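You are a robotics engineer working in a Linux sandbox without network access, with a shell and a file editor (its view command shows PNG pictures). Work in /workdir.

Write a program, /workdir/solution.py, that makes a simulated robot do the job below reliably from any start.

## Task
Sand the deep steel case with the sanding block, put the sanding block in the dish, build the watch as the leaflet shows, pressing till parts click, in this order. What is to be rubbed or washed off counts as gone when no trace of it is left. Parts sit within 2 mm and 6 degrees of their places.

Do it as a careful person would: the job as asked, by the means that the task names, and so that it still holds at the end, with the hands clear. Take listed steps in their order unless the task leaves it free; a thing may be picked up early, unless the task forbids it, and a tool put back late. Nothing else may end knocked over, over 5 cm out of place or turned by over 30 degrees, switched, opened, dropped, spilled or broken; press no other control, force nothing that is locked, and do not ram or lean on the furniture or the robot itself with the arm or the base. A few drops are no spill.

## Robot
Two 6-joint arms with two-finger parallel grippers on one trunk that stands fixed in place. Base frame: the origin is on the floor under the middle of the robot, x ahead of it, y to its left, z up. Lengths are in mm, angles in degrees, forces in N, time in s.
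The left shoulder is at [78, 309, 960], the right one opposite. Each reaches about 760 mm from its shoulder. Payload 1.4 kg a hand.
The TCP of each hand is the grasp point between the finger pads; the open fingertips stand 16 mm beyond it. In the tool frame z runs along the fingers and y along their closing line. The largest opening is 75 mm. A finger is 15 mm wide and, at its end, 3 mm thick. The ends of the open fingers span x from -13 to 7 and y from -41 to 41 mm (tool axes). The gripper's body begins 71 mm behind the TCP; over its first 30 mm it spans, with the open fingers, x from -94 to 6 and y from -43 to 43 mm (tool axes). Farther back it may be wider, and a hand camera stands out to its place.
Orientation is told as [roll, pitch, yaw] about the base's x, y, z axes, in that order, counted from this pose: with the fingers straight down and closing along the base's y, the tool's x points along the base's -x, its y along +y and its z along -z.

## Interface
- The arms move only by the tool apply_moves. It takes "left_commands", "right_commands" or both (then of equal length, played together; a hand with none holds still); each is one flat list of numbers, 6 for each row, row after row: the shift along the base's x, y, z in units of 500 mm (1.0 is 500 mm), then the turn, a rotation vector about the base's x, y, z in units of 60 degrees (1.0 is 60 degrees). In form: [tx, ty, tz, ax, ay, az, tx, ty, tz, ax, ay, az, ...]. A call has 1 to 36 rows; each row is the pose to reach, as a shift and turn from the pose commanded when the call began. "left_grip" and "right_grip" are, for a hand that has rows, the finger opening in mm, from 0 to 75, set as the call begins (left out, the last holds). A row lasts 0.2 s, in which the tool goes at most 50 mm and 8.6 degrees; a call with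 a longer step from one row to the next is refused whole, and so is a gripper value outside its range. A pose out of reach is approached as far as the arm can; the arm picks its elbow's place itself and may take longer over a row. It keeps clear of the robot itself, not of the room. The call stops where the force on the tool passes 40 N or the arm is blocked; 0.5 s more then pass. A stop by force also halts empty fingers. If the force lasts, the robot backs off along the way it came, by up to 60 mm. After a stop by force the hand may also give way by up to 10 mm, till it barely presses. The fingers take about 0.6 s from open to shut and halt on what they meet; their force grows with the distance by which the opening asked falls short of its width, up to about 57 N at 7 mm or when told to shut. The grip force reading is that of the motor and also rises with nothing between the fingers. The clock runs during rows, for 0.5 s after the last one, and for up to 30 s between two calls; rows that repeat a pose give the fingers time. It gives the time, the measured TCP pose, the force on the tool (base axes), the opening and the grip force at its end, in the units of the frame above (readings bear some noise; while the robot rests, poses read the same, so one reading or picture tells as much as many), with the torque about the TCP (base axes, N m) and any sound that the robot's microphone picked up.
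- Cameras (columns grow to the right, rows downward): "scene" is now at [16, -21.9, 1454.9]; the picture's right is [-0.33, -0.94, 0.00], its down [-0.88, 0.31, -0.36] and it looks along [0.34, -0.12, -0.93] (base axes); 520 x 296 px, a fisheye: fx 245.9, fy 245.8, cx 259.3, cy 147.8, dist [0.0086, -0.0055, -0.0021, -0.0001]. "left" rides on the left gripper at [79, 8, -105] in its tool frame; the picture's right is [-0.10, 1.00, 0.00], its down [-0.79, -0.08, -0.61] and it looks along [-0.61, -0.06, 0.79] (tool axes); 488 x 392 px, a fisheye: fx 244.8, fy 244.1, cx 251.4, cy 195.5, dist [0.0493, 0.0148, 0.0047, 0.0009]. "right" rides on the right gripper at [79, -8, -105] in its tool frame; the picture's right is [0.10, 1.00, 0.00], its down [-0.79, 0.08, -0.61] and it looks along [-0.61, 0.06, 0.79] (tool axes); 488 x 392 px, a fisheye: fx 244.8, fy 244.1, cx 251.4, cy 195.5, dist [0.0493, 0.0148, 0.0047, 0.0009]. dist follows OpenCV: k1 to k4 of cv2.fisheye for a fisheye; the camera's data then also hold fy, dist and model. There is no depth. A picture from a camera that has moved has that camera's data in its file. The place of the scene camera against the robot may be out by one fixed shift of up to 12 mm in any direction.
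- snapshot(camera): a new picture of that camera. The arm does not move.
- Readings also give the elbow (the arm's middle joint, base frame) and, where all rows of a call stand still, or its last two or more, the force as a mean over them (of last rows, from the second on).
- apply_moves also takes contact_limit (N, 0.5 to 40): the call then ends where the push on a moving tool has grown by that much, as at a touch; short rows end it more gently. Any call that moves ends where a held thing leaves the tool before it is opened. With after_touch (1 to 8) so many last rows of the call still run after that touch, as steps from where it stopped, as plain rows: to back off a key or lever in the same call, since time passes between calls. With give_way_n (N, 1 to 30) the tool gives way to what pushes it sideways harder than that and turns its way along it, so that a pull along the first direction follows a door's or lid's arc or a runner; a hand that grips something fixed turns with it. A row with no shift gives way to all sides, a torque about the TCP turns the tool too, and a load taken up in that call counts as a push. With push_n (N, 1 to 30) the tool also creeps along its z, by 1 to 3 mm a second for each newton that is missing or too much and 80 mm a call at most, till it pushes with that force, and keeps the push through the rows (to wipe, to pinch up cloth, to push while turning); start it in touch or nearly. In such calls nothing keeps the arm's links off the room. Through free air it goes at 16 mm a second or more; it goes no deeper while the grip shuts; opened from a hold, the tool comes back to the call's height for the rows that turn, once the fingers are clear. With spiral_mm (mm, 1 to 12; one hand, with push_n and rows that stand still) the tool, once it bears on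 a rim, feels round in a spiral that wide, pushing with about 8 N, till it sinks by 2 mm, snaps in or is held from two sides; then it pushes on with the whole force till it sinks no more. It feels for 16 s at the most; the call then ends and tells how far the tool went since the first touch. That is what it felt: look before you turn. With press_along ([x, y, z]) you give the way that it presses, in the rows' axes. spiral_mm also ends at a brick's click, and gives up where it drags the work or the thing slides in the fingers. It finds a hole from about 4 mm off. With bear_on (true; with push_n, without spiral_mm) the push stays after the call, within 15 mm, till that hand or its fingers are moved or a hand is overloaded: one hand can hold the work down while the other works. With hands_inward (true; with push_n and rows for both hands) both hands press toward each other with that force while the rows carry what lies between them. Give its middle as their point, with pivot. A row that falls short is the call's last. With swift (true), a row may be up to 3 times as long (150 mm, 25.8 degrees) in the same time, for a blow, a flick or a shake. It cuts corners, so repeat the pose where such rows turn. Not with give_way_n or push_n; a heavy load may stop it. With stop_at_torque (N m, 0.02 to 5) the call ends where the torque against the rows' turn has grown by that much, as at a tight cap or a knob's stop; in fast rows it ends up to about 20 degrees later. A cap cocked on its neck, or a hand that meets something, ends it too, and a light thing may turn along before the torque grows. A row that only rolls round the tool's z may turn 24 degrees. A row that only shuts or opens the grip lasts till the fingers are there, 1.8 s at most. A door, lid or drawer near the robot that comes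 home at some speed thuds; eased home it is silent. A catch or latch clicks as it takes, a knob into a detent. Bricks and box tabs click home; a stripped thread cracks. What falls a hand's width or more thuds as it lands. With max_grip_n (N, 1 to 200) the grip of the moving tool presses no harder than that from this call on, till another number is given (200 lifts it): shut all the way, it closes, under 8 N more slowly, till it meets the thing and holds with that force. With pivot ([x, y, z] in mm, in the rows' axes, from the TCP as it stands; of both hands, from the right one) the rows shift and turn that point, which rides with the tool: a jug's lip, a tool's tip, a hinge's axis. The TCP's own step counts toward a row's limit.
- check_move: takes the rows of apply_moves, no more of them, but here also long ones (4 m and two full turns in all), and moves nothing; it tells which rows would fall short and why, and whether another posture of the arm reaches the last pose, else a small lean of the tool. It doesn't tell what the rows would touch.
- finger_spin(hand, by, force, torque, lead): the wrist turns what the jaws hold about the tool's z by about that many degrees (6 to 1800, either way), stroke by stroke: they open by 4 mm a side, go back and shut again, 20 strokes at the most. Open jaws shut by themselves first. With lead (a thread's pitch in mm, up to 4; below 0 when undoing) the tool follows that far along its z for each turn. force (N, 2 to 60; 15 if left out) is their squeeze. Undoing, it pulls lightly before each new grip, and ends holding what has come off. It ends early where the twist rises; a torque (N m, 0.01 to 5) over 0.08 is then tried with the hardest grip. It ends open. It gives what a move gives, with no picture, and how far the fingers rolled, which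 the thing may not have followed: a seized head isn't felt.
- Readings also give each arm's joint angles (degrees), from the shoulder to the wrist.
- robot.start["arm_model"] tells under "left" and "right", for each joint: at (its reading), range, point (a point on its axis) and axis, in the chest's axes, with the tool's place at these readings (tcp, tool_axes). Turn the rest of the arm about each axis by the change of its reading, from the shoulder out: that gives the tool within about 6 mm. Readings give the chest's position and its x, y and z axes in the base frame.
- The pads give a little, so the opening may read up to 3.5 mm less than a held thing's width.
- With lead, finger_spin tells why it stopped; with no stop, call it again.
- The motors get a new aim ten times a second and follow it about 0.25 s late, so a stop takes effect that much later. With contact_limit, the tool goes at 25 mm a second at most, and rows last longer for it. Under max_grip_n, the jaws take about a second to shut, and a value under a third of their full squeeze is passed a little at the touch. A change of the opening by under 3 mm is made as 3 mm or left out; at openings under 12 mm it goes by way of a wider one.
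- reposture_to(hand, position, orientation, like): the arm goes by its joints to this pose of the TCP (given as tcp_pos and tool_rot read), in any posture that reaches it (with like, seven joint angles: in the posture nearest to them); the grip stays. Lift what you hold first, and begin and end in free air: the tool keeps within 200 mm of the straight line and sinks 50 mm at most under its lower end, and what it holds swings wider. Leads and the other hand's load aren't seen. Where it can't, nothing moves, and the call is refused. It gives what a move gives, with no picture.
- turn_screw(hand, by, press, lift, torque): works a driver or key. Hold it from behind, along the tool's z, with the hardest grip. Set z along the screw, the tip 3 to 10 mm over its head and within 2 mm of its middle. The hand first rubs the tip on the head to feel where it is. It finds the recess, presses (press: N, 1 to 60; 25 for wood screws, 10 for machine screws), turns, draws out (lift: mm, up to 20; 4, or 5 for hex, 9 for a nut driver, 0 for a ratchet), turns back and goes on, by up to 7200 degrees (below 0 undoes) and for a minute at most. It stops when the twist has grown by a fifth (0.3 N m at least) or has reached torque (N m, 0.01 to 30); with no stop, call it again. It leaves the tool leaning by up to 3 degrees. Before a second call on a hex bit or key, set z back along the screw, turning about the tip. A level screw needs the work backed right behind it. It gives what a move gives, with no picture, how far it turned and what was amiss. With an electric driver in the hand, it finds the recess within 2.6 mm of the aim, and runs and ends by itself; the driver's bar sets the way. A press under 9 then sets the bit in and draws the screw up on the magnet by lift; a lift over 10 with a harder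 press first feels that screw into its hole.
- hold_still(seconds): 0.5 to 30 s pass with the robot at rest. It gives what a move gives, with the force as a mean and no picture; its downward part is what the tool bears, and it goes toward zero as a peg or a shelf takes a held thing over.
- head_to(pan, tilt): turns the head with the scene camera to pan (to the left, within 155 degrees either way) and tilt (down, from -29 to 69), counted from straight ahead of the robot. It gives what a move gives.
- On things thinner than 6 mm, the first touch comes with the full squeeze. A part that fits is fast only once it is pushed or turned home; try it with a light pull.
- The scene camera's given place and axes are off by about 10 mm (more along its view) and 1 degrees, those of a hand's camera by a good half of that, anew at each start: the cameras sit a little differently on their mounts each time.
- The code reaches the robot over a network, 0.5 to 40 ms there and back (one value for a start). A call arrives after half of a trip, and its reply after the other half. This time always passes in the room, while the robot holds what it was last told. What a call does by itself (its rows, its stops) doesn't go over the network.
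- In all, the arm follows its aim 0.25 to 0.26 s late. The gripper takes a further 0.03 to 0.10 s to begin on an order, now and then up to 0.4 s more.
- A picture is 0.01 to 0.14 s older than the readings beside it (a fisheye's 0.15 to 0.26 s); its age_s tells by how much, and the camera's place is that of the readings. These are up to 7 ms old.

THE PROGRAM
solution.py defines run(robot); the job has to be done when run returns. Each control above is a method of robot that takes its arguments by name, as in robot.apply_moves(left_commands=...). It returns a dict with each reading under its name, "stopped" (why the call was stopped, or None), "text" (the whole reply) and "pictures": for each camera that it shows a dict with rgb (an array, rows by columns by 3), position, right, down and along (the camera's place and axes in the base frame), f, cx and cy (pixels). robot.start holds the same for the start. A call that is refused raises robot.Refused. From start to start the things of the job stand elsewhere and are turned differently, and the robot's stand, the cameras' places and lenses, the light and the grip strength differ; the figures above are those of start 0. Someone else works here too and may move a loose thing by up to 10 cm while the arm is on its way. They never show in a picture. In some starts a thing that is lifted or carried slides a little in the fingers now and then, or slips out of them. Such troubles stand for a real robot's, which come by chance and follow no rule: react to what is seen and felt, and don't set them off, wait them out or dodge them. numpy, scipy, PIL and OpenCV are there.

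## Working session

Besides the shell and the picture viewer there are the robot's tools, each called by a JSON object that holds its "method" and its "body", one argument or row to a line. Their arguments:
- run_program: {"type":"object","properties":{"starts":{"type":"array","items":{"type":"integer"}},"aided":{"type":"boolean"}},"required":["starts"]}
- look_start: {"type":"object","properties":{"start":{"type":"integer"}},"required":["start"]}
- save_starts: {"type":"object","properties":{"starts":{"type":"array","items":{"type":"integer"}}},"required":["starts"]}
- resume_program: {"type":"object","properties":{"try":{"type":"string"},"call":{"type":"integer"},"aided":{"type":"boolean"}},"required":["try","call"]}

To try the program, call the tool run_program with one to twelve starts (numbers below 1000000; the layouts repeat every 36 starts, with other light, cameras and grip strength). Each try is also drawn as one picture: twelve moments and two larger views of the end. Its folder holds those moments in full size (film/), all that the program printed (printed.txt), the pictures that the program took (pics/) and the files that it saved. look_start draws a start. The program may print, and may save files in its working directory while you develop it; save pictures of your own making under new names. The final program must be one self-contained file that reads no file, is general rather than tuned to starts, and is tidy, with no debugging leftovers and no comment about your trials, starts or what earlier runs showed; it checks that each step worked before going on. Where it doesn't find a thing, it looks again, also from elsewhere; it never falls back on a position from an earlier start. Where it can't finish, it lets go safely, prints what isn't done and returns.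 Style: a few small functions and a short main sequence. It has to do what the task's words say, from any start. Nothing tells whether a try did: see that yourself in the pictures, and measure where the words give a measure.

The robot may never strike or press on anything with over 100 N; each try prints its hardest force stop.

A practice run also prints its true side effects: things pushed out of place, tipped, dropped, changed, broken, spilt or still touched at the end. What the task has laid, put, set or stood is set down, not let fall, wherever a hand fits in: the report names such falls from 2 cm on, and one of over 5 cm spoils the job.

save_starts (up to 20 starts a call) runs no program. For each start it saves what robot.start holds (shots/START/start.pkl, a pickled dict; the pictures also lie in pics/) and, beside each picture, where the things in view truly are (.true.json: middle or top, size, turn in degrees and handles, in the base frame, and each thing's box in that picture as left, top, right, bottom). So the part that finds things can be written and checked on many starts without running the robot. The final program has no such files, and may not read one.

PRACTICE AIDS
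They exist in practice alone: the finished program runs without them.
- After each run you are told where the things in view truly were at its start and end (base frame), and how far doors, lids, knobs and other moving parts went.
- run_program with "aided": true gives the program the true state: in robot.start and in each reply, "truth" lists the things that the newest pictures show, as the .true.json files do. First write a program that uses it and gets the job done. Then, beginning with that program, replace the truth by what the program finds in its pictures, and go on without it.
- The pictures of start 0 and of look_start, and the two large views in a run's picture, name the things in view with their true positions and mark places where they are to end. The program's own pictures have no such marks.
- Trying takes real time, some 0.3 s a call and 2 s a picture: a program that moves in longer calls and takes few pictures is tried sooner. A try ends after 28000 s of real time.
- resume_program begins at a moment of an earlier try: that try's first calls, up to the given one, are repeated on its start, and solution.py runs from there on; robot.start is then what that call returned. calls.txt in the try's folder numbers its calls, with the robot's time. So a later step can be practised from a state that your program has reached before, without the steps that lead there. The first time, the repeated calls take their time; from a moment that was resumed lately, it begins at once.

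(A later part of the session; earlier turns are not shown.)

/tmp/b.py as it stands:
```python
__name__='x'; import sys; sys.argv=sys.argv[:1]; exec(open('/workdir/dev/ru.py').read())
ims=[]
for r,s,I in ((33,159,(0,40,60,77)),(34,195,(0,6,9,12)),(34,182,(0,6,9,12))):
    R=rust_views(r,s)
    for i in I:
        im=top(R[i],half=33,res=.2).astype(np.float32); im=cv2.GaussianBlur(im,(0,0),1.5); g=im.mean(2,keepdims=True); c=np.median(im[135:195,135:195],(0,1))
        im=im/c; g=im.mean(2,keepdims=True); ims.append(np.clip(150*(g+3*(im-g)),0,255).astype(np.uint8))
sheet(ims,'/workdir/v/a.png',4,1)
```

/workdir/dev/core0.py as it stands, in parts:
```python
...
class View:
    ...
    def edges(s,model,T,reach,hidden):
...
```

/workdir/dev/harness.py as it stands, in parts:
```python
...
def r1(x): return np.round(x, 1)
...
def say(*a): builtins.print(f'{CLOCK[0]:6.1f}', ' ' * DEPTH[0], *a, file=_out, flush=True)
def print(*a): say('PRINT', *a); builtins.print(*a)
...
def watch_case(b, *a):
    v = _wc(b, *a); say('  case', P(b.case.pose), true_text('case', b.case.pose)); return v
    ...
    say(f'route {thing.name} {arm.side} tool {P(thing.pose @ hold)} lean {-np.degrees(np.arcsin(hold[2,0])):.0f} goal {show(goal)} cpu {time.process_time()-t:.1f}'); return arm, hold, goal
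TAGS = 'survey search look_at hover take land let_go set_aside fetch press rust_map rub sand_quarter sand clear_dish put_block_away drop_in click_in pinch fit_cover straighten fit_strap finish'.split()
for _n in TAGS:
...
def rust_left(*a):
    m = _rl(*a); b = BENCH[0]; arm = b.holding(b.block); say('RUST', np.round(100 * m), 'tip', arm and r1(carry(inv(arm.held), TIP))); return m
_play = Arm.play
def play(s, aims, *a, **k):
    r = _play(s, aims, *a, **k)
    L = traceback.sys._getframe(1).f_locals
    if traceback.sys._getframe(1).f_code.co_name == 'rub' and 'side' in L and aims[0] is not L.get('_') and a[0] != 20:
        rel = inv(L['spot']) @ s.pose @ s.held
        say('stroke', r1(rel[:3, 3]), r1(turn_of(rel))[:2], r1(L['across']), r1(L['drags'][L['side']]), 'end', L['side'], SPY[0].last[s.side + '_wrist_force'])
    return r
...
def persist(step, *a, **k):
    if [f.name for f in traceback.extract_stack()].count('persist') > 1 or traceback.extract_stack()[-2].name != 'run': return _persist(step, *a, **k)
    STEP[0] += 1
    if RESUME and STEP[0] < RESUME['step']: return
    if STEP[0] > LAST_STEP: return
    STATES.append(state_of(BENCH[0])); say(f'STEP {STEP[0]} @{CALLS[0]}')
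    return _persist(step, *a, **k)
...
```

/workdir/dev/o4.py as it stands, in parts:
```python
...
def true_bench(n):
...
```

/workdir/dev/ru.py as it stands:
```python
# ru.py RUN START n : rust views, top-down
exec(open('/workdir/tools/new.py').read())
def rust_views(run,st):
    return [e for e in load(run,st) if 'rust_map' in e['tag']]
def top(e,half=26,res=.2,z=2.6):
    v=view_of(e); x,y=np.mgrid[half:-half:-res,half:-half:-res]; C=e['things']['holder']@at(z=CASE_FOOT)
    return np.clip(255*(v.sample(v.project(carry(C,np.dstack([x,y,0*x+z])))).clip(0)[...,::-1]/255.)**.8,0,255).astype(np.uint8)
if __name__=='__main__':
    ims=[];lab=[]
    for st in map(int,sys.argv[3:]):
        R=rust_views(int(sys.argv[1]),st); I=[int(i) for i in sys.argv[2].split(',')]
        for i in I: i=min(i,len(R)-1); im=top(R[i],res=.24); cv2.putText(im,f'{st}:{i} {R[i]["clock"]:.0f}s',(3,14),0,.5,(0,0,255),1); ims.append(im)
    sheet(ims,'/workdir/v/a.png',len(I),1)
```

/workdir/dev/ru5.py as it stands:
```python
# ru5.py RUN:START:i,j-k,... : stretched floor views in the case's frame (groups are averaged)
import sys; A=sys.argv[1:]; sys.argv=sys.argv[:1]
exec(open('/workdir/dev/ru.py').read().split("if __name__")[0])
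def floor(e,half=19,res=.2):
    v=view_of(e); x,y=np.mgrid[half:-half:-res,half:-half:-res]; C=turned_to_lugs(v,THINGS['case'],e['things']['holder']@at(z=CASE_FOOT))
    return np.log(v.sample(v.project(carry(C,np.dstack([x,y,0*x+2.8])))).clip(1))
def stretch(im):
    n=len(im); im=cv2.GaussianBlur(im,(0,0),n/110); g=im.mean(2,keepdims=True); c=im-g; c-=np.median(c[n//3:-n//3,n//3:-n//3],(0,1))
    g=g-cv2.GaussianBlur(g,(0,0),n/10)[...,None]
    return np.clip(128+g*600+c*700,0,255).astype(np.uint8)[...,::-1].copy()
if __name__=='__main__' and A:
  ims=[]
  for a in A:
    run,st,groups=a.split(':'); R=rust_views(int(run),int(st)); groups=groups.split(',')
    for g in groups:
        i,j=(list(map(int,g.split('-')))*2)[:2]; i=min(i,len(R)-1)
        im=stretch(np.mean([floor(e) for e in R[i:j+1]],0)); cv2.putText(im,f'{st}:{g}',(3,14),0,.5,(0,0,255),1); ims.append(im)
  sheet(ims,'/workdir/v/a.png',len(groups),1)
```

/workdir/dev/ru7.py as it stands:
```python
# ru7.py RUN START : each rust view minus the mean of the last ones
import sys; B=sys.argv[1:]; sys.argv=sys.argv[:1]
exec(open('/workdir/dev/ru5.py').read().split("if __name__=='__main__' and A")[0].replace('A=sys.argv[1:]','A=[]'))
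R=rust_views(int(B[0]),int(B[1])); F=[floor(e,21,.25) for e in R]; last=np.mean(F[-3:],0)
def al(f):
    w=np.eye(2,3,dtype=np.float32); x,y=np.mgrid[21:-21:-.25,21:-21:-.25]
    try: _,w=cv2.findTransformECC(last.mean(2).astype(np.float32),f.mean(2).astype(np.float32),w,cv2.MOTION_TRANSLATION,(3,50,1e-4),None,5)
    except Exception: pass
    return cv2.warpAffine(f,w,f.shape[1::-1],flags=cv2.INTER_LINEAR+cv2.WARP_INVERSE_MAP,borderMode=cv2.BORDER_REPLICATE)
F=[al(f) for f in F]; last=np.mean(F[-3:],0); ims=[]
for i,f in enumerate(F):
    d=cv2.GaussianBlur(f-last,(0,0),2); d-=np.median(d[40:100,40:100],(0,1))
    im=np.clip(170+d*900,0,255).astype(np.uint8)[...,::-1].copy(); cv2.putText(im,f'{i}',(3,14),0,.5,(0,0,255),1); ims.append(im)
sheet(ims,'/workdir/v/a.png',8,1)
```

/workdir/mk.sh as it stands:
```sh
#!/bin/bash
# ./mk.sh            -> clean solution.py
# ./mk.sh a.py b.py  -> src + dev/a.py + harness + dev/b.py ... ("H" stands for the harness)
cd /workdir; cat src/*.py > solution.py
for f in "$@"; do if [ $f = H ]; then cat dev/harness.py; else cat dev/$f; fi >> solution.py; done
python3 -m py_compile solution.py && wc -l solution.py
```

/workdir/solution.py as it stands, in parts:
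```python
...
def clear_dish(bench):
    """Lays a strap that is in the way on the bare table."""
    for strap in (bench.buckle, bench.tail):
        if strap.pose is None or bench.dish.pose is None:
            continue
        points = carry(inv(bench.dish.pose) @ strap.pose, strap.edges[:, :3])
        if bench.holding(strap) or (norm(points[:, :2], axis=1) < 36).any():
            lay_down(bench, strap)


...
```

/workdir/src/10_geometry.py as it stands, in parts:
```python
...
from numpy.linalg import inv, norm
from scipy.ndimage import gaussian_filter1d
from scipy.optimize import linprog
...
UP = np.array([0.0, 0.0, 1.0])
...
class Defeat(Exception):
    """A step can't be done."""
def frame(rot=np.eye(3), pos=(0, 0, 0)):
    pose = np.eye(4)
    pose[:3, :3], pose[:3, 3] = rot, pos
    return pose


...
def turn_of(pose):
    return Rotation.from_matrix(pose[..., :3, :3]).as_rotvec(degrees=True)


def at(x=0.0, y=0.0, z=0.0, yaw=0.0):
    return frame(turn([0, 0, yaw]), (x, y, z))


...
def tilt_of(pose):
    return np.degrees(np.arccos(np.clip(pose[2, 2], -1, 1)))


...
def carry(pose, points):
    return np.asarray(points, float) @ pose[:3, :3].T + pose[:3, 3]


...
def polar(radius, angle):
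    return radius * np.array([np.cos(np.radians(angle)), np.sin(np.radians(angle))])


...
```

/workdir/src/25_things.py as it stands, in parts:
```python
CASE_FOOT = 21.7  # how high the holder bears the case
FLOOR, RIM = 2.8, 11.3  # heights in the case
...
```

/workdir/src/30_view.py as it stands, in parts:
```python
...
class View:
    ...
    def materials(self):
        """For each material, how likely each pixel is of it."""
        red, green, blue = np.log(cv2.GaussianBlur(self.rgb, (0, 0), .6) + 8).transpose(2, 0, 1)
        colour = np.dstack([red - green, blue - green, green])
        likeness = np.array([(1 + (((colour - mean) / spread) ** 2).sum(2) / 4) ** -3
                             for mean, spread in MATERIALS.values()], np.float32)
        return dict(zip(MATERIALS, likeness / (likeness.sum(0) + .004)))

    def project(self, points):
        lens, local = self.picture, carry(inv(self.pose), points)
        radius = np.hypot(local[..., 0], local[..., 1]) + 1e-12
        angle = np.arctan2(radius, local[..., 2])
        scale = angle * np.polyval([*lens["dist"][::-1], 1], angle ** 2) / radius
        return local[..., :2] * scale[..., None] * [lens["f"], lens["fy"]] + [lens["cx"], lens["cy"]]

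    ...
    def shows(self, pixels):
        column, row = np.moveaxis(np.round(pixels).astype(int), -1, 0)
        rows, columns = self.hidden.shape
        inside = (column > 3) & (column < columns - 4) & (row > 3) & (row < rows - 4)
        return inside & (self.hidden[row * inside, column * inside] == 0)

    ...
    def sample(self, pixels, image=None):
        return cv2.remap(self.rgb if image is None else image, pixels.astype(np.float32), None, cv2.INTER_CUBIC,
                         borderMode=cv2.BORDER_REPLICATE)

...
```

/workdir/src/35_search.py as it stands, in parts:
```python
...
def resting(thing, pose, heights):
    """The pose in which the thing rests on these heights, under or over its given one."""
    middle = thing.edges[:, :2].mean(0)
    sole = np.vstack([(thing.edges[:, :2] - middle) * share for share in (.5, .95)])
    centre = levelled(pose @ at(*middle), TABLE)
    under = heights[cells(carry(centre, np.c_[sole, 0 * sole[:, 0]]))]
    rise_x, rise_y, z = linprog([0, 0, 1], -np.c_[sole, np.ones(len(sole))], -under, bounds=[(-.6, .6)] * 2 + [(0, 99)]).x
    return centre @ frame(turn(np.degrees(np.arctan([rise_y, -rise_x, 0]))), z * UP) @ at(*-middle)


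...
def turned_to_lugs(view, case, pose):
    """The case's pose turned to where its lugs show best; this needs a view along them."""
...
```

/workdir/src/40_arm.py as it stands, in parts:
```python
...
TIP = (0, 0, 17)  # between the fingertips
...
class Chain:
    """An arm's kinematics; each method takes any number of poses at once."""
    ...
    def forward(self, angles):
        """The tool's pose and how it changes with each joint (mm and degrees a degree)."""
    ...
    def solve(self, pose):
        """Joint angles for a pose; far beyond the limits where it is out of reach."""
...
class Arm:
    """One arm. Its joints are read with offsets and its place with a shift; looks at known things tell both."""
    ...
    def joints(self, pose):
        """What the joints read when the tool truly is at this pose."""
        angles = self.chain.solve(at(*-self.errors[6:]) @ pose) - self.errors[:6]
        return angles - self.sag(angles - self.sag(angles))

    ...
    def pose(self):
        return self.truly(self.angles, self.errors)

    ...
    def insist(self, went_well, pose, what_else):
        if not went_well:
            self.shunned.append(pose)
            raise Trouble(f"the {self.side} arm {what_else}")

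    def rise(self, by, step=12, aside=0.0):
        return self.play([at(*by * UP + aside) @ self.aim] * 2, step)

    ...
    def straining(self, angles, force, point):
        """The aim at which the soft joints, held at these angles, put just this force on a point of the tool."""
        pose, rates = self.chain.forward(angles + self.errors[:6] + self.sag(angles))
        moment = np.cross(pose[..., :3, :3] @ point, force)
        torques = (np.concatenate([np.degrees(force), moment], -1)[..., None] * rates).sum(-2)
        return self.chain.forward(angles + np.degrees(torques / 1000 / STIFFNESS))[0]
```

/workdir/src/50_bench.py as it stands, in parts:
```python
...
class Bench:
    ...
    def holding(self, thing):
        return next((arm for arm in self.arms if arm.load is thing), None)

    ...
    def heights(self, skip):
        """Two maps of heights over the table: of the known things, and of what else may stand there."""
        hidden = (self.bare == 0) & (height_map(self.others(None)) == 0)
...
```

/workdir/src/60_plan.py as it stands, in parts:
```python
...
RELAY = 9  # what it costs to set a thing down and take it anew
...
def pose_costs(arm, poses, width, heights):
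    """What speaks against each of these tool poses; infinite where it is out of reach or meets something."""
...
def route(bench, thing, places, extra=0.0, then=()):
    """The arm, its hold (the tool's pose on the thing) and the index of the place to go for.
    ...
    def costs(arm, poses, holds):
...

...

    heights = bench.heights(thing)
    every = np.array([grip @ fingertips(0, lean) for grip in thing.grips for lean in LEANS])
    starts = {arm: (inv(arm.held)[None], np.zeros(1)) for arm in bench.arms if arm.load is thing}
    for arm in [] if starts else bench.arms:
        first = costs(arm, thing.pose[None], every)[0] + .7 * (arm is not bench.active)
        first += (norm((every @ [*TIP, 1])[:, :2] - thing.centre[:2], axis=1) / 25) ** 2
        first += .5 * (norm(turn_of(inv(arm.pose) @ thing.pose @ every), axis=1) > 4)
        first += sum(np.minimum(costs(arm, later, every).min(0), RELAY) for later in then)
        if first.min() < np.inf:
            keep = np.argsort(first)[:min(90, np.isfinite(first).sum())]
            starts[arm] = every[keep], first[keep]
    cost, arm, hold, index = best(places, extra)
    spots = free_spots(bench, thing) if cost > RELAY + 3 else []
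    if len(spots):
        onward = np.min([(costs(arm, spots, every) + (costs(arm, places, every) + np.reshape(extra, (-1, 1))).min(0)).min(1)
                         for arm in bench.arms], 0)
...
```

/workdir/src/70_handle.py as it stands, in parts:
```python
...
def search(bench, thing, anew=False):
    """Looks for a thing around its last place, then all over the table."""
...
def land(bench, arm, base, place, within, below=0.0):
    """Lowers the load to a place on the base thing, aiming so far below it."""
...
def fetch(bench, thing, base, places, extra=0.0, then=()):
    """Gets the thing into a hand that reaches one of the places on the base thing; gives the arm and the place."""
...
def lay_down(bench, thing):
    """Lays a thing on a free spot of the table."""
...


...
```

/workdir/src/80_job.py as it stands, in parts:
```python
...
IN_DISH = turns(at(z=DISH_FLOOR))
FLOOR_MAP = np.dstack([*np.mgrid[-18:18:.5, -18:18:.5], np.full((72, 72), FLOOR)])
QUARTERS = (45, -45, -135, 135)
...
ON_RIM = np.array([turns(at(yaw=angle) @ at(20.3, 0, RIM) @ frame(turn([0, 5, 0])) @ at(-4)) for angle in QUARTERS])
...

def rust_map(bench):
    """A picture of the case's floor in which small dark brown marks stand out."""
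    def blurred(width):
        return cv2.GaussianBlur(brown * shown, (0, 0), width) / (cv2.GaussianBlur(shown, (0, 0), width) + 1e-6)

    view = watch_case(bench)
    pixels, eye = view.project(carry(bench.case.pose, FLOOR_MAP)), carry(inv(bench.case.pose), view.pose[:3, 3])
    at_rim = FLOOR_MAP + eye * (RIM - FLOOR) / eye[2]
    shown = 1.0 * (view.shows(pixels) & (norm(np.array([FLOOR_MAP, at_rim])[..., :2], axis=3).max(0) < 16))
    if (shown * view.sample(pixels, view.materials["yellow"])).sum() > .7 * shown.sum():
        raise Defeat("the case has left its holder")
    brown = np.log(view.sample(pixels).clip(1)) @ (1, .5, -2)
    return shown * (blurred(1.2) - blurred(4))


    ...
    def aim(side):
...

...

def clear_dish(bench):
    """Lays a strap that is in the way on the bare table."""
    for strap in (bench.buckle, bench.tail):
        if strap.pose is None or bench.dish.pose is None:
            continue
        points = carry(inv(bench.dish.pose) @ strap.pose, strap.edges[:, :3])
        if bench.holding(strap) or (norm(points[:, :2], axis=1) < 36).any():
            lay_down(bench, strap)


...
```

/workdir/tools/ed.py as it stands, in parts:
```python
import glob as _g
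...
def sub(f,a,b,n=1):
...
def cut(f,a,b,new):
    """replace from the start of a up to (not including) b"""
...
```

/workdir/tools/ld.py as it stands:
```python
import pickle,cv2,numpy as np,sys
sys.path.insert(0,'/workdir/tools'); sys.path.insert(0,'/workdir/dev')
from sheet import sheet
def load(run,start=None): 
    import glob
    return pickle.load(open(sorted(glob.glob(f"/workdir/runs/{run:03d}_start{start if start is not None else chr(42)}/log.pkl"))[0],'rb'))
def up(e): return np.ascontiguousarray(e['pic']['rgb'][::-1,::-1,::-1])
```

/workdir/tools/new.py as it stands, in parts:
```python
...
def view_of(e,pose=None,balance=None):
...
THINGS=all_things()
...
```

View /workdir/v/a.png

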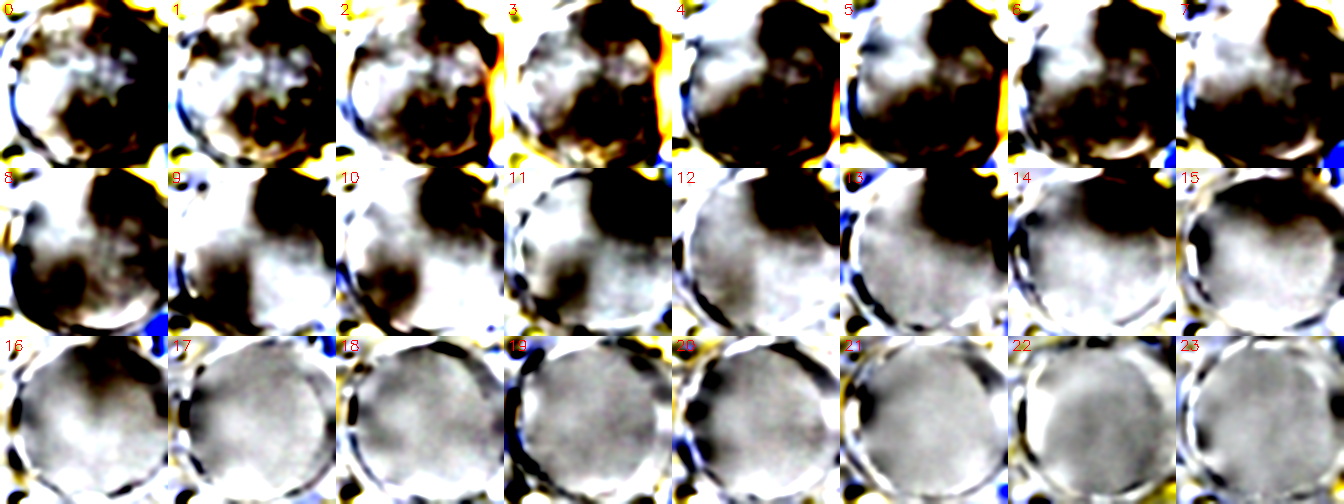

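```bash
cd /workdir && sed -i 's/170+d\*900/190+d*GAIN/; s/^R=rust_views/GAIN=float(B[2]) if len(B)>2 else 400\nR=rust_views/' dev/ru7.py && python3 dev/ru7.py 40 257 350 && cp v/a.png v/b.png && python3 dev/ru7.py 40 260 350
```

```text
(no output)
```

View /workdir/v/b.png

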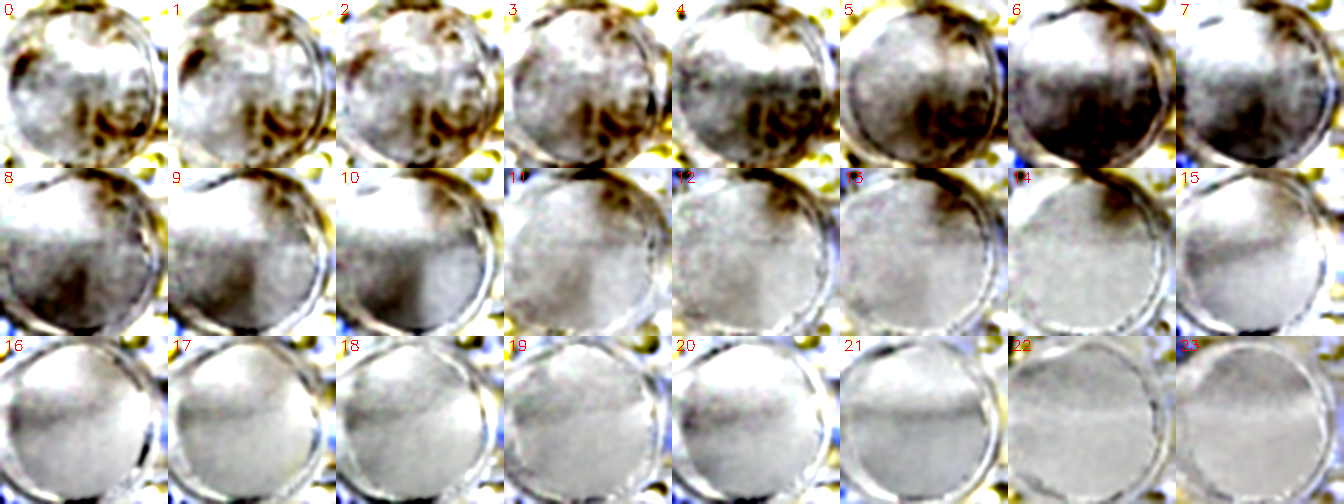

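View /workdir/v/a.png

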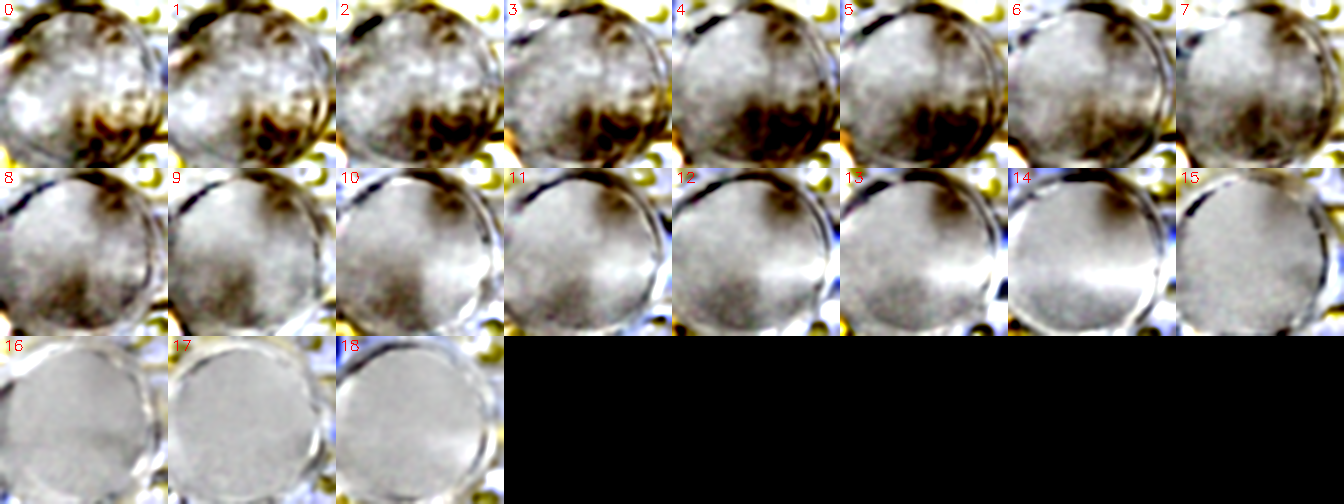

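```bash
cd /workdir && cat > dev/ru8.py <<'E'
# ru8.py RUN START.. : colour and brightness of the rusty part of each quarter against the floor's middle
import sys; B=sys.argv[1:]; sys.argv=sys.argv[:1]
exec(open('/workdir/dev/ru5.py').read().split("if __name__=='__main__' and A")[0].replace('A=sys.argv[1:]','A=[]'))
x,y=np.mgrid[21:-21:-.25,21:-21:-.25]
box=lambda a,b,c,d:(x>a)&(x<b)&(y>c)&(y<d)&(np.hypot(x,y)<16)
M=[box(4,12,8,15),box(9,16,-10,-2),box(-14,-6,-11,-2),box(-14,-6,1,7)]; mid=box(0,8,-2,8)
for st in B[1:]:
    R=rust_views(int(B[0]),int(st)); F=[floor(e,21,.25) for e in R]; print(st)
    C=np.array([[f[m].mean(0)-f[mid].mean(0) for m in M] for f in F])
    for q in range(4): print(' col',q,' '.join(f'{v:3.0f}' for v in 100*(C[:,q,0]-C[:,q,2])))
    for q in range(4): print(' dark',q,' '.join(f'{v:3.0f}' for v in -100*C[:,q].mean(1)))
    print(' mid',' '.join(f'{100*(f[mid].mean(0)[0]-f[mid].mean(0)[2]):3.0f}' for f in F)); print(' mid',' '.join(f'{np.exp(f[mid].mean()):3.0f}' for f in F))
E
python3 dev/ru8.py 40 257 258 260; echo "visits: - - 0 0 0 0 2 2 2 2 2 3 3 3 3 1 1 1 1 0 1 2 3 -"
```

```text
257
 col 0  21  20  12   4   1  -1  -3  -3  -3  -2  -3  -1  -1  -1  -0  -1  -0  -0  -0  -0  -1   0   1   2
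 col 1  11  13  13  12  12  12  15  15  16  15  15  15  18  16  18   5   2   0  -3  -3  -5  -4  -3  -2
 col 2  37  39  40  38  41  38  20   5   3  -2  -6  -4  -3  -3  -4  -5  -3  -3  -3  -3  -4  -4  -2  -2
 col 3   5   6   9   9   9  12  14  11  11   8   4   2   1  -1  -4  -5  -4  -3  -3  -3  -4  -4  -3  -3
 dark 0  54  61  39  35  22  26  -5  -5  -3   0  -1  19  23  22  24  18  17  21  24  29  21  10  31  31
 dark 1  -6   5   6  11  -6  15  19  25  23  25  19  26  30  31  38  -1 -10 -13 -13 -20 -32 -23  -5  -2
 dark 2 -39 -39 -33 -30 -24 -17 -20 -52 -64 -78 -90 -92 -94 -94 -94 -96 -95 -92 -91 -89 -91 -91 -88 -88
 dark 3 -52 -52 -42 -38 -32 -27  -7 -15 -20 -27 -32 -52 -59 -66 -79 -71 -71 -68 -68 -69 -65 -70 -74 -73
 mid  -6  -5  -6  -7  -8 -12 -10 -10 -11 -10 -10 -12 -13 -12 -12 -12 -13 -13 -14 -14 -12 -12 -14 -14
 mid  63  65  59  63  57  80  74  67  69  70  79  80  76  83  80  66  76  88  79  84  71  79  82  86
258
 col 0   9   9   2  -2  -5  -4  -4  -4  -4  -4  -5  -4  -4  -5  -4  -4  -4  -3  -4  -3  -3  -3  -3  -3
 col 1  20  24  19  19  22  23  19  17  19  19  20  22  24  24  25  10   8   2   2   1   2   2   0   1
 col 2  50  47  54  51  50  45  19  13   7   0  -0  -0  -0   0  -1   0   0   1   1   1   1   1   1   1
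 col 3  14  13  12  14  18  19  14  14  13  10  10   5   3  -1  -2  -1  -1  -1  -0   0  -0  -0  -0  -0
 dark 0 -10  -3  -8 -12 -16  -9 -11 -32 -10 -36 -30 -35 -24 -29 -17 -12 -16 -12 -22 -21  -8 -11 -31 -25
 dark 1  66  73  63  64  81  86  70  62  67  73  72  84  83  85  90  60  51  32  31  28  28  27  29  32
 dark 2  83  72  81  80  86  80  54  49  34  13   7  17   9  12   7   9  11  11  13  17  11  13  20  17
 dark 3  26  23  31  31  44  41  38  43  39  38  30  24  10  -3  -8  -2  -0  -1  -0   3   4   3   1  -1
 mid -10  -9  -9 -10 -14 -14 -14 -15 -15 -15 -15 -15 -14 -15 -15 -15 -15 -16 -16 -17 -16 -16 -17 -16
 mid  78  74  64  68  74  87  83  92  88  92  87  97  96  85  85  96  94  95  89 103  91  98  97 101
260
 col 0  15  15   5   1  -2  -2  -2  -2  -2  -2  -2  -2  -1  -1  -1  -2  -1  -1  -1
 col 1  15  14  17  18  19  19  17  17  18  17  17  15  14  15  13   6   1  -1  -1
 col 2  45  46  49  49  49  49  19  15   8   2   1   3   3   3   1   3   3   2   1
 col 3  15  16  19  19  23  22  19  20  18  14  13  10   9   7   2   3   3   3   3
 dark 0  43  43  29  21   6   6   1  -1  -0   0   4   9  12  13  16   9   9  14  11
 dark 1  14  17  25  28  37  35  37  32  33  33  37  25  29  30  27  17   3 -10  -8
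 dark 2  88  99 111 112 123 123  92  87  75  51  44  48  51  47  46  47  50  46  41
 dark 3  65  68  81  82  93  91  81  92  86  76  74  68  70  61  51  38  40  40  43
 mid -10  -9 -11 -12 -15 -15 -14 -14 -14 -15 -15 -16 -16 -16 -16 -16 -16 -16 -16
 mid 123 130 118 127 137 140 132 125 124 134 140 143 145 142 154 149 144 161 169
visits: - - 0 0 0 0 2 2 2 2 2 3 3 3 3 1 1 1 1 0 1 2 3 -
```

```bash
cd /workdir && python3 - <<'E'
exec(open('tools/ed.py').read())
sub('60',"first += sum(np.minimum(costs(arm, later, every).min(0), RELAY) for later in then)","first += sum(np.minimum(costs(arm, later, every).min(0) / len(then), RELAY) for later in then)")
sub('35',"[(0, 99)]","[(0, None)]")
E
./mk.sh; python3 dev/o4.py 2 3 17 19 22 27 30 16 33 0 | cut -d'|' -f1; cat src/35_search.py
cat > dev/ru9.py <<'E'
# ru9.py RUN:START.. : candidate absolute measure of rust
import sys; B=sys.argv[1:]; sys.argv=sys.argv[:1]
exec(open('/workdir/dev/ru.py').read().split("if __name__")[0])
def measure(e,R=15,w=5):
    view=view_of(e); C=turned_to_lugs(view,THINGS['case'],e['things']['holder']@at(z=CASE_FOOT))
    pixels, eye = view.project(carry(C, FLOOR_MAP)), carry(inv(C), view.pose[:3, 3])
    at_rim = FLOOR_MAP + eye * (RIM - FLOOR) / eye[2]
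    shown = 1.0 * (view.shows(pixels) & (norm(np.array([FLOOR_MAP, at_rim])[..., :2], axis=3).max(0) < R))
    brown = np.log(view.sample(pixels).clip(1)) @ (1, 0, -1)
    b=(cv2.GaussianBlur(brown * shown, (0, 0), w) / (cv2.GaussianBlur(shown, (0, 0), w) + 1e-6))[shown>0]
    return 100*(b.max()-np.median(b)), 100*(b.max()-np.percentile(b,15))
for a in B:
    run,st=map(int,a.split(':')); V=rust_views(run,st); M=np.array([measure(e) for e in V])
    print(a,V[-1]['side'][0],' '.join(f'{v:.0f}' for v in M[:,0]))
E
python3 dev/ru9.py 40:257 40:258 40:260 39:182 39:226 39:249 $(ls -d runs/035_* | sed 's/runs.0//; s/_start/:/')
```

```text
1546 solution.py
2 [520   0] blk r l35 x-4 c5 e31/60 4@150 4@30 5@90 4@150 5@60 
3 [570  50] blk l l35 x-4 c5 e100/52 4@150 4@30 4@60 5@90 inf@0 
17 [570   0] blk l l39 x-4 c7 e98/41 6@150 6@30 6@60 8@60 inf@0 
19 [570 -50] blk r l35 x4 c5 e120/52 4@150 4@30 5@90 4@120 5@30 
22 [570  50] blk l l35 x-4 c5 e88/52 4@150 4@30 4@60 5@90 inf@0 
27 [570  50] blk l l35 x-4 c5 e83/52 4@150 4@30 4@60 5@90 inf@0 
30 [520 -50] blk l l35 x-4 c5 e92/37 4@150 4@30 4@60 6@60 inf@0 
16 [470 -50] blk r l25 x4 c2 e37/64 2@120 2@60 2@90 2@120 2@0 
33 [420  50] blk r l20 x4 c4 e104/46 1@30 1@60 1@90 1@120 1@30 
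0 [ 570 -100] blk r l30 x4 c3 e94/52 3@150 3@60 3@90 3@120 3@30 


# ------------------------------------------------------------------ searching

CELL = 2.0
GRID = np.stack(np.meshgrid(np.arange(100, 800, CELL), np.arange(-650, 550, CELL), indexing="ij"), -1)


def cells(points):
    """Indices of the map's cells under these points."""
    index = np.clip((points[..., :2] - GRID[0, 0]) / CELL + .5, 0, np.subtract(GRID.shape[:2], 1)).astype(int)
    return index[..., 0], index[..., 1]


def level(z):
    return np.dstack([GRID, np.full(GRID.shape[:2], z)])


def agreement(thing, shares):
    """How well the shares of the materials along a thing's outlines agree with its looks."""
    return np.prod([share if wanted else (1 - .7 * share) ** 2 for (*_, wanted), share in zip(thing.looks, shares)], 0)


def by_colours(view, thing, pixels, clear):
    """Rows of x, y, yaw and how well the colours there agree with the thing's looks; pixels are those of the map."""
    maps = {material: np.where(clear, view.sample(pixels, view.materials[material]), .3) for material, *_ in thing.looks}
    material, points, _ = thing.looks[0]
    starts = GRID[maps[material] > .5]
    starts, found = starts[::len(starts) // 2500 + 1], []
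    for yaw in thing.yaws:
        spin = turn([0, 0, yaw])[:2, :2].T
        origins = starts - points[0] @ spin
        shares = [maps[material][cells(origins[:, None] + spots @ spin)].mean(1) for material, spots, _ in thing.looks]
        found.append(np.c_[origins, np.full(len(origins), yaw), agreement(thing, shares)])
    return np.vstack(found)


def by_roundness(view, thing, pixels, clear):
    """The same for a round part that shines or is clear: how well the edges there follow its outline."""
    picture = cv2.GaussianBlur(view.sample(pixels), (0, 0), .6)
    picture -= .85 * picture.mean(2, keepdims=True)
    slope = np.gradient(picture, axis=0) + 1j * np.gradient(picture, axis=1)
    offsets = CELL * (np.arange(-14, 15)[:, None] + 1j * np.arange(-14, 15))
    band = np.exp(-(abs(offsets) - thing.width / 2) ** 2 / 4)
    scores = fftconvolve(clear * (slope ** 2).sum(2) / ((abs(slope) ** 2).sum(2) + 1.5),
                         band / band.sum() * np.exp(-2j * np.angle(offsets)), "same").real
    return np.dstack([GRID, 0 * scores, scores])[scores > .3]


def likely_poses(view, thing, z):
    """A few poses at this height where the view looks most like the thing."""
    points, best = level(z + thing.height), []
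    found = (by_colours if thing.looks else by_roundness)(view, thing, view.project(points), view.sharpness(points) > .15)
    while len(best) < 6 and found[:, 3].max(initial=0) > .12:
        x, y, yaw, score = found[found[:, 3].argmax()]
        best.append(Fit(score * min(view.sharpness(np.array([[x, y, z]]))[0], 1) ** .3, at(x, y, z, yaw)))
        found = found[(norm(found[:, :2] - [x, y], axis=1) > 12) | (abs(wrap(found[:, 2] - yaw)) > 40)]
    return best


def height_map(things):
    """How high these things stand over the table."""
    heights = np.zeros(GRID.shape[:2], np.float32)
    solids = [carry(thing.pose, solid.corners) for thing in things for solid in thing.solids]
    for corners in sorted(solids, key=lambda corners: corners[:, 2].mean()):
        outline = np.round((corners[:, 1::-1] - GRID[0, 0, ::-1]) / CELL * 16).astype(np.int32)
        cv2.fillConvexPoly(heights, cv2.convexHull(outline), max(corners[1::2, 2].mean() - TABLE, 1), shift=4)
    return heights


def resting(thing, pose, heights):
    """The pose in which the thing rests on these heights, under or over its given one."""
    middle = thing.edges[:, :2].mean(0)
    sole = np.vstack([(thing.edges[:, :2] - middle) * share for share in (.5, .95)])
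    centre = levelled(pose @ at(*middle), TABLE)
    under = heights[cells(carry(centre, np.c_[sole, 0 * sole[:, 0]]))]
    rise_x, rise_y, z = linprog([0, 0, 1], -np.c_[sole, np.ones(len(sole))], -under, bounds=[(-.6, .6)] * 2 + [(0, None)]).x
    return centre @ frame(turn(np.degrees(np.arctan([rise_y, -rise_x, 0]))), z * UP) @ at(*-middle)


def likeness(view, thing, pose):
    """How well the colours at this pose agree with the thing's looks; what is hidden counts half in its favour."""
    shares = []
    for material, points, wanted in thing.looks:
        pixels = view.project(carry(pose, np.c_[points, np.full(len(points), thing.height)]))
        seen = view.sample(pixels[None], view.materials[material])[0, view.shows(pixels)].clip(0, 1)
        shares.append((seen.sum() + (.7 if wanted else .1)) / (len(seen) + 1))
    return np.sqrt(agreement(thing, shares))


def turned_to_twelve(view, pose):
    """The dial's pose with y toward twelve o'clock, from its hands at ten past ten and its ring of numerals."""
    def brightness(marks):
        radius, angle, z = np.transpose(marks)
        angles = np.radians(yaws[:, None] + angle)
        pixels = view.project(carry(pose, np.dstack([radius * np.cos(angles), radius * np.sin(angles), z + 0 * angles])))
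        shown = view.shows(pixels)
        return (view.sample(pixels)[..., 0] * shown).sum(1) / np.maximum(shown.sum(1), 1)

    yaws = np.arange(0, 360, .5)
    hands = brightness([(radius, angle, 6.8) for radius in range(3, 10) for angle in (30, 145)])
    numerals = brightness([(radius, angle, 6.35) for radius in (11.7, 12.7, 13.7) for angle in range(0, 360, 30)])
    return pose @ at(yaw=yaws[np.argmax(gaussian_filter1d(hands + 3 * numerals, 4, mode="wrap"))])


def turned_to_lugs(view, case, pose):
    """The case's pose turned to where its lugs show best; this needs a view along them."""
    def contrast(yaw):
        outside, inside = (view.sample(view.project(carry(pose @ at(yaw=yaw), lugs[:, :3] + side * lugs[:, 12:15]))[None])[0]
                           for side in (.6, -.6))
        change = ((inside - outside) * LUG).sum(1)
        return (change / np.sqrt(abs(change) + 4)).sum()

    lugs = view.visible_edges(case, pose, ())[0]
    lugs = lugs[norm(lugs[:, :2], axis=1) > 23] * np.r_[np.ones(14), 0, np.ones(3)]
    if len(lugs) < 10:
        return pose
    yaws = np.arange(-12, 12.1, .5)
    return pose @ at(yaw=yaws[np.argmax(gaussian_filter1d([contrast(yaw) for yaw in yaws], 2))])
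40:257 r 39 42 45 43 47 39 19 9 8 7 8 8 12 11 15 6 4 4 3 2 4 3 3 3
40:258 l 48 46 51 46 47 44 12 12 14 17 18 19 22 23 25 11 8 2 2 1 2 2 1 1
40:260 r 47 47 55 55 51 53 19 16 14 13 13 9 8 8 7 4 4 4 4
39:182 r 44 44 24 14 11 11 12 7 7
39:226 r 59 61 62 17 17 16 17 11 12
39:249 l 47 55 54 14 11 14 13 9 7
35:220 r 54 8 5
35:222 r 35 16 9 6 3 0 1
35:226 r 62 28 18 9 9 7Traceback (most recent call last):
  File "/workdir/dev/ru9.py", line 14, in <module>
    print(a,V[-1]['side'][0],' '.join(f'{v:.0f}' for v in M[:,0]))
            ~^^^^
IndexError: list index out of range
```

```bash
cd /workdir && grep -l blocked runs/0[234]*/log.txt | while read f; do echo $f $(grep -c blocked $f); done; cat > /tmp/a.py <<'E'
exec(open('/workdir/tools/new.py').read())
import pickle
for st in (260,258):
  L=pickle.load(open(f'/workdir/runs/040_start{st}/log.pkl','rb')); S=pickle.load(open(f'/workdir/runs/040_start{st}/states.pkl','rb'))
  start=S[0]['start']
  E=[e for e in L if e['tag'].endswith('land/settle')]
  for e in E[-14:]:
    a=Arm.__new__(Arm); a.chain=Chain(start['arm_model'][e['side']],np.array(start['chest position'])); a.errors=e['errors']; a.angles=e['angles']; a.held=e['held']
    spot=a.pose@a.held; out=[]
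    for side in (1,-1):
        pose=spot@at(12*side)@inv(a.held); j=a.joints(pose); aim=a.straining(j,spot[:3,:3]@[side*3,0,-8],carry(a.held,(-12*side,0,0))); r=a.chain.forward(j)[0]
        out.append(f'{norm((aim-r)[:3,3]):.0f}mm {norm(turn_of(aim@inv(r))):.0f}d {np.round(a.chain.solve(aim)).astype(int)}')
    print(st,round(e['clock']),f'{180-tilt_of(a.pose):.0f}',out)
print(a.chain.limits)
E
python3 /tmp/a.py
```

```text
runs/020_start9/log.txt 1
runs/021_start15/log.txt 1
runs/023_start15/log.txt 1
runs/025_start15/log.txt 1
runs/032_start1/log.txt 1
runs/035_start226/log.txt 1
runs/037_start182/log.txt 2
runs/037_start249/log.txt 6
runs/040_start260/log.txt 7
260 781 29 ['27mm 3d [ 33  46  91  23  75 -39]', '65mm 12d [ 29  43  98  28  79 -41]']
260 827 30 ['32mm 4d [ 31  53  78  45  62 -75]', '47mm 9d [ 26  52  79  48  69 -78]']
260 876 31 ['30mm 4d [ 31  48  88  24 111  41]', '68mm 13d [ 35  45  95  29 107  43]']
260 933 36 ['33mm 4d [ 34  49  88  29 121  58]', '59mm 11d [ 38  47  92  33 116  61]']
260 991 40 ['34mm 5d [ 35  49  90  26 125  58]', '59mm 11d [ 39  47  93  30 120  61]']
260 1050 42 ['33mm 4d [ 37  64  61  63 132  91]', '48mm 8d [ 42  65  58  66 126  95]']
260 1109 44 ['43mm 7d [ 35  44 104  -2 108  15]', '88mm 16d [ 37  41 112   3 107  16]']
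260 1129 44 ['43mm 7d [ 30  44 105  -4  83  -9]', '92mm 17d [ 29  40 114   1  84 -10]']
260 1145 44 ['44mm 7d [ 30  44 105  -2  83  -9]', '92mm 17d [ 29  40 113   3  83  -9]']
260 1151 45 ['44mm 7d [ 30  44 105  -4  81 -10]', '93mm 17d [ 29  40 114   1  81 -10]']
260 1169 45 ['44mm 7d [ 35  45 103  -1 106  15]', '89mm 16d [ 37  42 111   4 105  16]']
260 1186 46 ['44mm 7d [ 35  45 104  -3 106  15]', '89mm 16d [ 37  41 112   2 106  16]']
260 1202 46 ['45mm 7d [ 35  44 105  -4 107  14]', '89mm 17d [ 37  41 113   1 107  15]']
260 1218 47 ['45mm 7d [ 36  44 105  -4 108  14]', '89mm 17d [ 38  41 113   1 107  15]']
258 576 29 ['41mm 8d [ 24  36 106  35  68 -82]', '25mm 4d [ 29  37 105  31  62 -78]']
258 627 35 ['38mm 8d [ 40  33 112  29 117  80]', '22mm 3d [ 35  33 112  26 124  76]']
258 687 33 ['31mm 6d [ 39  42  95  49 116 108]', '24mm 3d [ 34  41  98  48 123 104]']
258 747 34 ['32mm 6d [ 40  42  95  49 116 108]', '24mm 3d [ 35  41  98  48 124 104]']
258 806 38 ['39mm 8d [ 41  33 113  28 119  81]', '22mm 3d [ 36  33 113  24 126  76]']
258 857 35 ['58mm 12d [ 20  36 110  24  65 -55]', '28mm 4d [ 25  38 106  19  60 -52]']
258 902 36 ['60mm 12d [ 20  35 113  21  65 -52]', '29mm 4d [ 25  37 108  16  60 -49]']
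258 948 38 ['61mm 12d [ 20  35 113  20  64 -53]', '30mm 4d [ 25  37 109  14  60 -50]']
258 996 40 ['82mm 16d [ 26  29 130  -2  79 -19]', '31mm 5d [ 28  32 122  -8  78 -18]']
258 1002 40 ['82mm 16d [ 26  29 129  -1  79 -19]', '32mm 5d [ 28  32 122  -7  78 -18]']
258 1060 41 ['43mm 9d [ 40  42  98  41 122  82]', '27mm 4d [ 35  42  99  37 129  78]']
258 1116 42 ['85mm 16d [ 26  28 132  -5  81 -13]', '33mm 5d [ 28  31 124 -11  80 -13]']
258 1168 43 ['44mm 9d [ 18  38 108  31  55 -84]', '27mm 4d [ 23  38 108  27  49 -79]']
258 1221 49 ['39mm 9d [ 47  38 109  33 130  93]', '23mm 4d [ 42  37 111  28 137  88]']
[[-148.  173.]
 [ -88.  118.]
 [   2.  175.]
 [ -88.   88.]
 [   2.  178.]
 [-118.  118.]]
```

```bash
cd /workdir && cat > dev/o5.py <<'E'
import sys; B=sys.argv[1:]; sys.argv=sys.argv[:1]; exec(open('/workdir/dev/o4.py').read())
for n in map(int,B):
    b,T=true_bench(n); C=b.case.pose; F=C@at(x=10)@ON_RIM; later=[*F,b.dish.pose@IN_DISH]; rad=lambda q:(ON_RIM[q,:,:2,0]@polar(1,QUARTERS[q]))**2
    a,hold,_=route(b,b.block,F[0],rad(0),later); H=b.heights(b.block); out=[]; held=inv(hold)
    for q in range(4):
        spot=C@ON_RIM[q][(pose_costs(a,F[q]@hold,33,H)+rad(q)).argmin()]; o=[]
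        for side in (1,-1):
            pose=spot@at(12*side)@hold; j=a.joints(pose); aim=a.straining(j,spot[:3,:3]@[side*3.2,0,-8],carry(held,(-12*side,0,0))); r=a.chain.forward(j)[0]; k=a.chain.solve(aim)
            o.append(f'{norm((aim-r)[:3,3]):.0f}/{abs(k-j).max():.0f}/e{k[2]:.0f}')
        out.append(' '.join(o))
    print(n,a.side,round(-np.degrees(np.arcsin(hold[2,0]))),' | '.join(out))
E
python3 dev/o5.py 0 2 3 17 19 22 30 25 28 11 12 8
```

```text
0 right 30 34/3/e51 81/9/e66 | 31/3/e63 82/9/e76 | 34/3/e67 56/6/e70 | 34/3/e65 65/5/e72
2 right 35 84/9/e72 38/3/e60 | 71/6/e70 38/3/e62 | 52/7/e59 36/3/e59 | 57/7/e53 38/3/e50
3 left 35 77/7/e64 40/3/e53 | 87/10/e66 40/3/e51 | 73/6/e71 38/3/e63 | 57/7/e58 38/3/e56
17 left 39 79/7/e55 45/3/e43 | 92/10/e61 47/3/e44 | 80/7/e68 43/3/e58 | 77/7/e78 39/3/e71
19 right 35 40/3/e51 87/10/e66 | 40/3/e53 77/7/e64 | 38/3/e56 57/7/e58 | 38/3/e63 73/6/e71
22 left 35 77/7/e64 40/3/e53 | 87/10/e66 40/3/e51 | 73/6/e71 38/3/e63 | 57/7/e58 38/3/e56
30 left 35 71/6/e51 41/3/e40 | 84/9/e54 42/3/e35 | 80/8/e71 38/3/e60 | 69/6/e73 37/3/e67
25 right 30 78/9/e61 35/3/e45 | 81/9/e77 31/3/e65 | 50/6/e59 37/3/e58 | 72/7/e75 33/3/e66
28 right 25 72/8/e65 30/3/e50 | 74/8/e78 26/3/e66 | 48/6/e74 33/3/e72 | 64/6/e78 29/3/e70
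11 right 25 72/8/e65 30/3/e50 | 74/8/e78 26/3/e66 | 48/6/e74 33/3/e72 | 64/6/e78 29/3/e70
12 right 20 29/3/e42 63/7/e59 | 24/3/e64 66/7/e76 | 34/3/e74 42/5/e75 | 25/3/e68 62/6/e77
8 right 14 50/4/e56 31/3/e44 | 57/6/e75 23/5/e63 | 39/4/e86 31/4/e84 | 58/6/e83 21/5/e72
```

```bash
cd /workdir && python3 - <<'E'
exec(open('tools/ed.py').read())
cut('80','def rust_map(','def clear_dish','''def rust_left(bench):
    """By how many per cent the brownest patch of the case's floor is browner than the floor at large."""
    view = watch_case(bench)
    pixels, eye = view.project(carry(bench.case.pose, FLOOR_MAP)), carry(inv(bench.case.pose), view.pose[:3, 3])
    at_rim = FLOOR_MAP + eye * (RIM - FLOOR) / eye[2]
    shown = view.shows(pixels) & (norm(np.array([FLOOR_MAP, at_rim])[..., :2], axis=3).max(0) < 15)
    if shown.sum() < 1000:
        arm = bench.active
        arm.insist(False, arm.pose, "does not see into the case")
    if view.sample(pixels, view.materials["yellow"])[shown].mean() > .7:
        raise Defeat("the case has left its holder")
    brown = np.log(view.sample(pixels).clip(1)) @ (100, 0, -100)
    patches = gaussian_filter(brown * shown, 5)[shown] / gaussian_filter(1.0 * shown, 5)[shown]
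    return patches.max() - np.median(patches)


def rub(arm, spot, strokes=40, reach=13.0):
    """Strokes the block along its length about the spot where it lies.

    The soft arm drags it by a sideways force, which is corrected by where each stroke ends.
    """
    def aim(side):
        push = spot[:3, :3] @ [side * drags[side], across, -force]
        pose = spot @ at(reach * side) @ inv(arm.held)
        return arm.straining(arm.joints(pose), push, carry(arm.held, (-reach * side, 0, 0)))

    force = -8.2 * arm.pose[2, 2]  # a leaning wrist bears less
    sole, drags, across = arm.held[:3, 3], {1: .35 * force, -1: .35 * force}, 0.0
    on_rim = arm.play([arm.straining(arm.angles, -force * UP, sole)] * 2, 12)
    spot = frame(spot[:3, :3], carry(arm.pose, sole))
    for side in [1, -1] * (strokes // 2):
        if on_rim:
            free = arm.play([aim(side)] * 2, 35)
            x, y, _ = carry(inv(spot) @ arm.pose, sole)
            on_rim = free and abs(x) < 2 * reach and abs(y) < reach
            drags[side] = np.clip(drags[side] + .05 * (reach - side * x), 1, .7 * force)
            across -= .04 * y
    arm.play([arm.read] * 2, 20)
    arm.rise(20)
    arm.insist(on_rim, arm.pose, "lost its way on the rim")


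def sand_quarter(bench, quarter):
    """Sands one quarter of the case with a hold that leaves the arm some reach to spare."""
    arm = bench.holding(bench.block)
    if arm and carry(inv(arm.held), TIP)[2] < 3:  # the block has slid so far that the fingers would touch the case
        lay_down(bench, bench.block)
    farther = at(x=10) @ ON_RIM
    radial = (ON_RIM[quarter, :, :2, 0] @ polar(1, QUARTERS[quarter])) ** 2
    later = [*bench.case.pose @ farther, bench.dish.pose @ IN_DISH]
    arm, place = fetch(bench, bench.block, bench.case, farther[quarter], radial, later)
    place = at(x=-10) @ place @ at(-carry(inv(arm.held), TIP)[0])
    land(bench, arm, bench.case, place, (2.5, 2.5, 4), 1.5)
    rub(arm, bench.case.pose @ place)


def sand(bench):
    """Sands for one more round than it takes till no rust shows, for its last traces are too faint for the camera."""
    if bench.dish.pose is None:
        search(bench, bench.dish)
    clean = 0
    for _ in range(5):
        for quarter in np.repeat(range(len(QUARTERS)), 2):
            persist(sand_quarter, bench, quarter)
        left = persist(rust_left, bench)
        clean += left < 6.5
        if clean == 2:
            return
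    if left > 13:
        raise Defeat("the rust does not come off")


''')
sub('10',"from scipy.ndimage import gaussian_filter1d","from scipy.ndimage import gaussian_filter, gaussian_filter1d")
p='dev/harness.py'; s=open(p).read()
s=s.replace("say('RUST', np.round(100 * m),","say('RUST', r1(m),").replace("press rust_map rub","press rust_left rub")
open(p,'w').write(s)
E
grep -n "rust_map" dev/*.py | cut -c1-120 | head; grep -n "def rust_views" -A4 dev/ru.py; grep -n "dish.pose is None" src/*.py
```

```text
dev/ru.py:4:    return [e for e in load(run,st) if 'rust_map' in e['tag']]
dev/t6.py:16:        kind='rust' if 'rust_map' in e['tag'] else (e['load'] or '-')+' '+e['tag'].split('/')[0]
dev/t7.py:4:    L=load(run,st); H0=true_holder(L); R=[e for e in L if 'rust_map' in e['tag']]
dev/x4.py:28:    rust_map(bench)
dev/x4.py:34:        rust_map(bench)
dev/x5.py:26:    persist(rust_map, bench)
dev/x5.py:32:        persist(rust_map, bench)
dev/x7.py:4:    first = persist(rust_map, bench); rust_left(first, persist(rust_map, bench))
dev/x7.py:7:        rust_left(first, persist(rust_map, bench))
dev/x7.py:8:    rust_left(first, persist(rust_map, bench))
3:def rust_views(run,st):
4-    return [e for e in load(run,st) if 'rust_map' in e['tag']]
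5-def top(e,half=26,res=.2,z=2.6):
6-    v=view_of(e); x,y=np.mgrid[half:-half:-res,half:-half:-res]; C=e['things']['holder']@at(z=CASE_FOOT)
7-    return np.clip(255*(v.sample(v.project(carry(C,np.dstack([x,y,0*x+z])))).clip(0)[...,::-1]/255.)**.8,0,255).astype(np.uint8)
src/80_job.py:83:    if bench.dish.pose is None:
src/80_job.py:100:        if strap.pose is None or bench.dish.pose is None:
src/80_job.py:113:    if bench.dish.pose is None:
```

```bash
cd /workdir && python3 - <<'E'
exec(open('tools/ed.py').read())
sub('80','''    if bench.dish.pose is None:
        search(bench, bench.dish)
    clean = 0
''','''    clean = 0
''')
sub('80','''    for strap in (bench.buckle, bench.tail):
        if strap.pose is None or bench.dish.pose is None:
            continue
        points = carry(inv(bench.dish.pose) @ strap.pose, strap.edges[:, :3])
''','''    if bench.dish.pose is None:
        search(bench, bench.dish)
    for strap in [strap for strap in bench.straps if strap.pose is not None]:
        points = carry(inv(bench.dish.pose) @ strap.pose, strap.edges[:, :3])
''')
E
sed -i "s/if 'rust_map' in e\['tag'\]/if 'rust_' in e['tag']/" dev/ru.py
./mk.sh H; echo 'CLOCK_LIMIT=3200' >> solution.py
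```

```text
1714 solution.py
```

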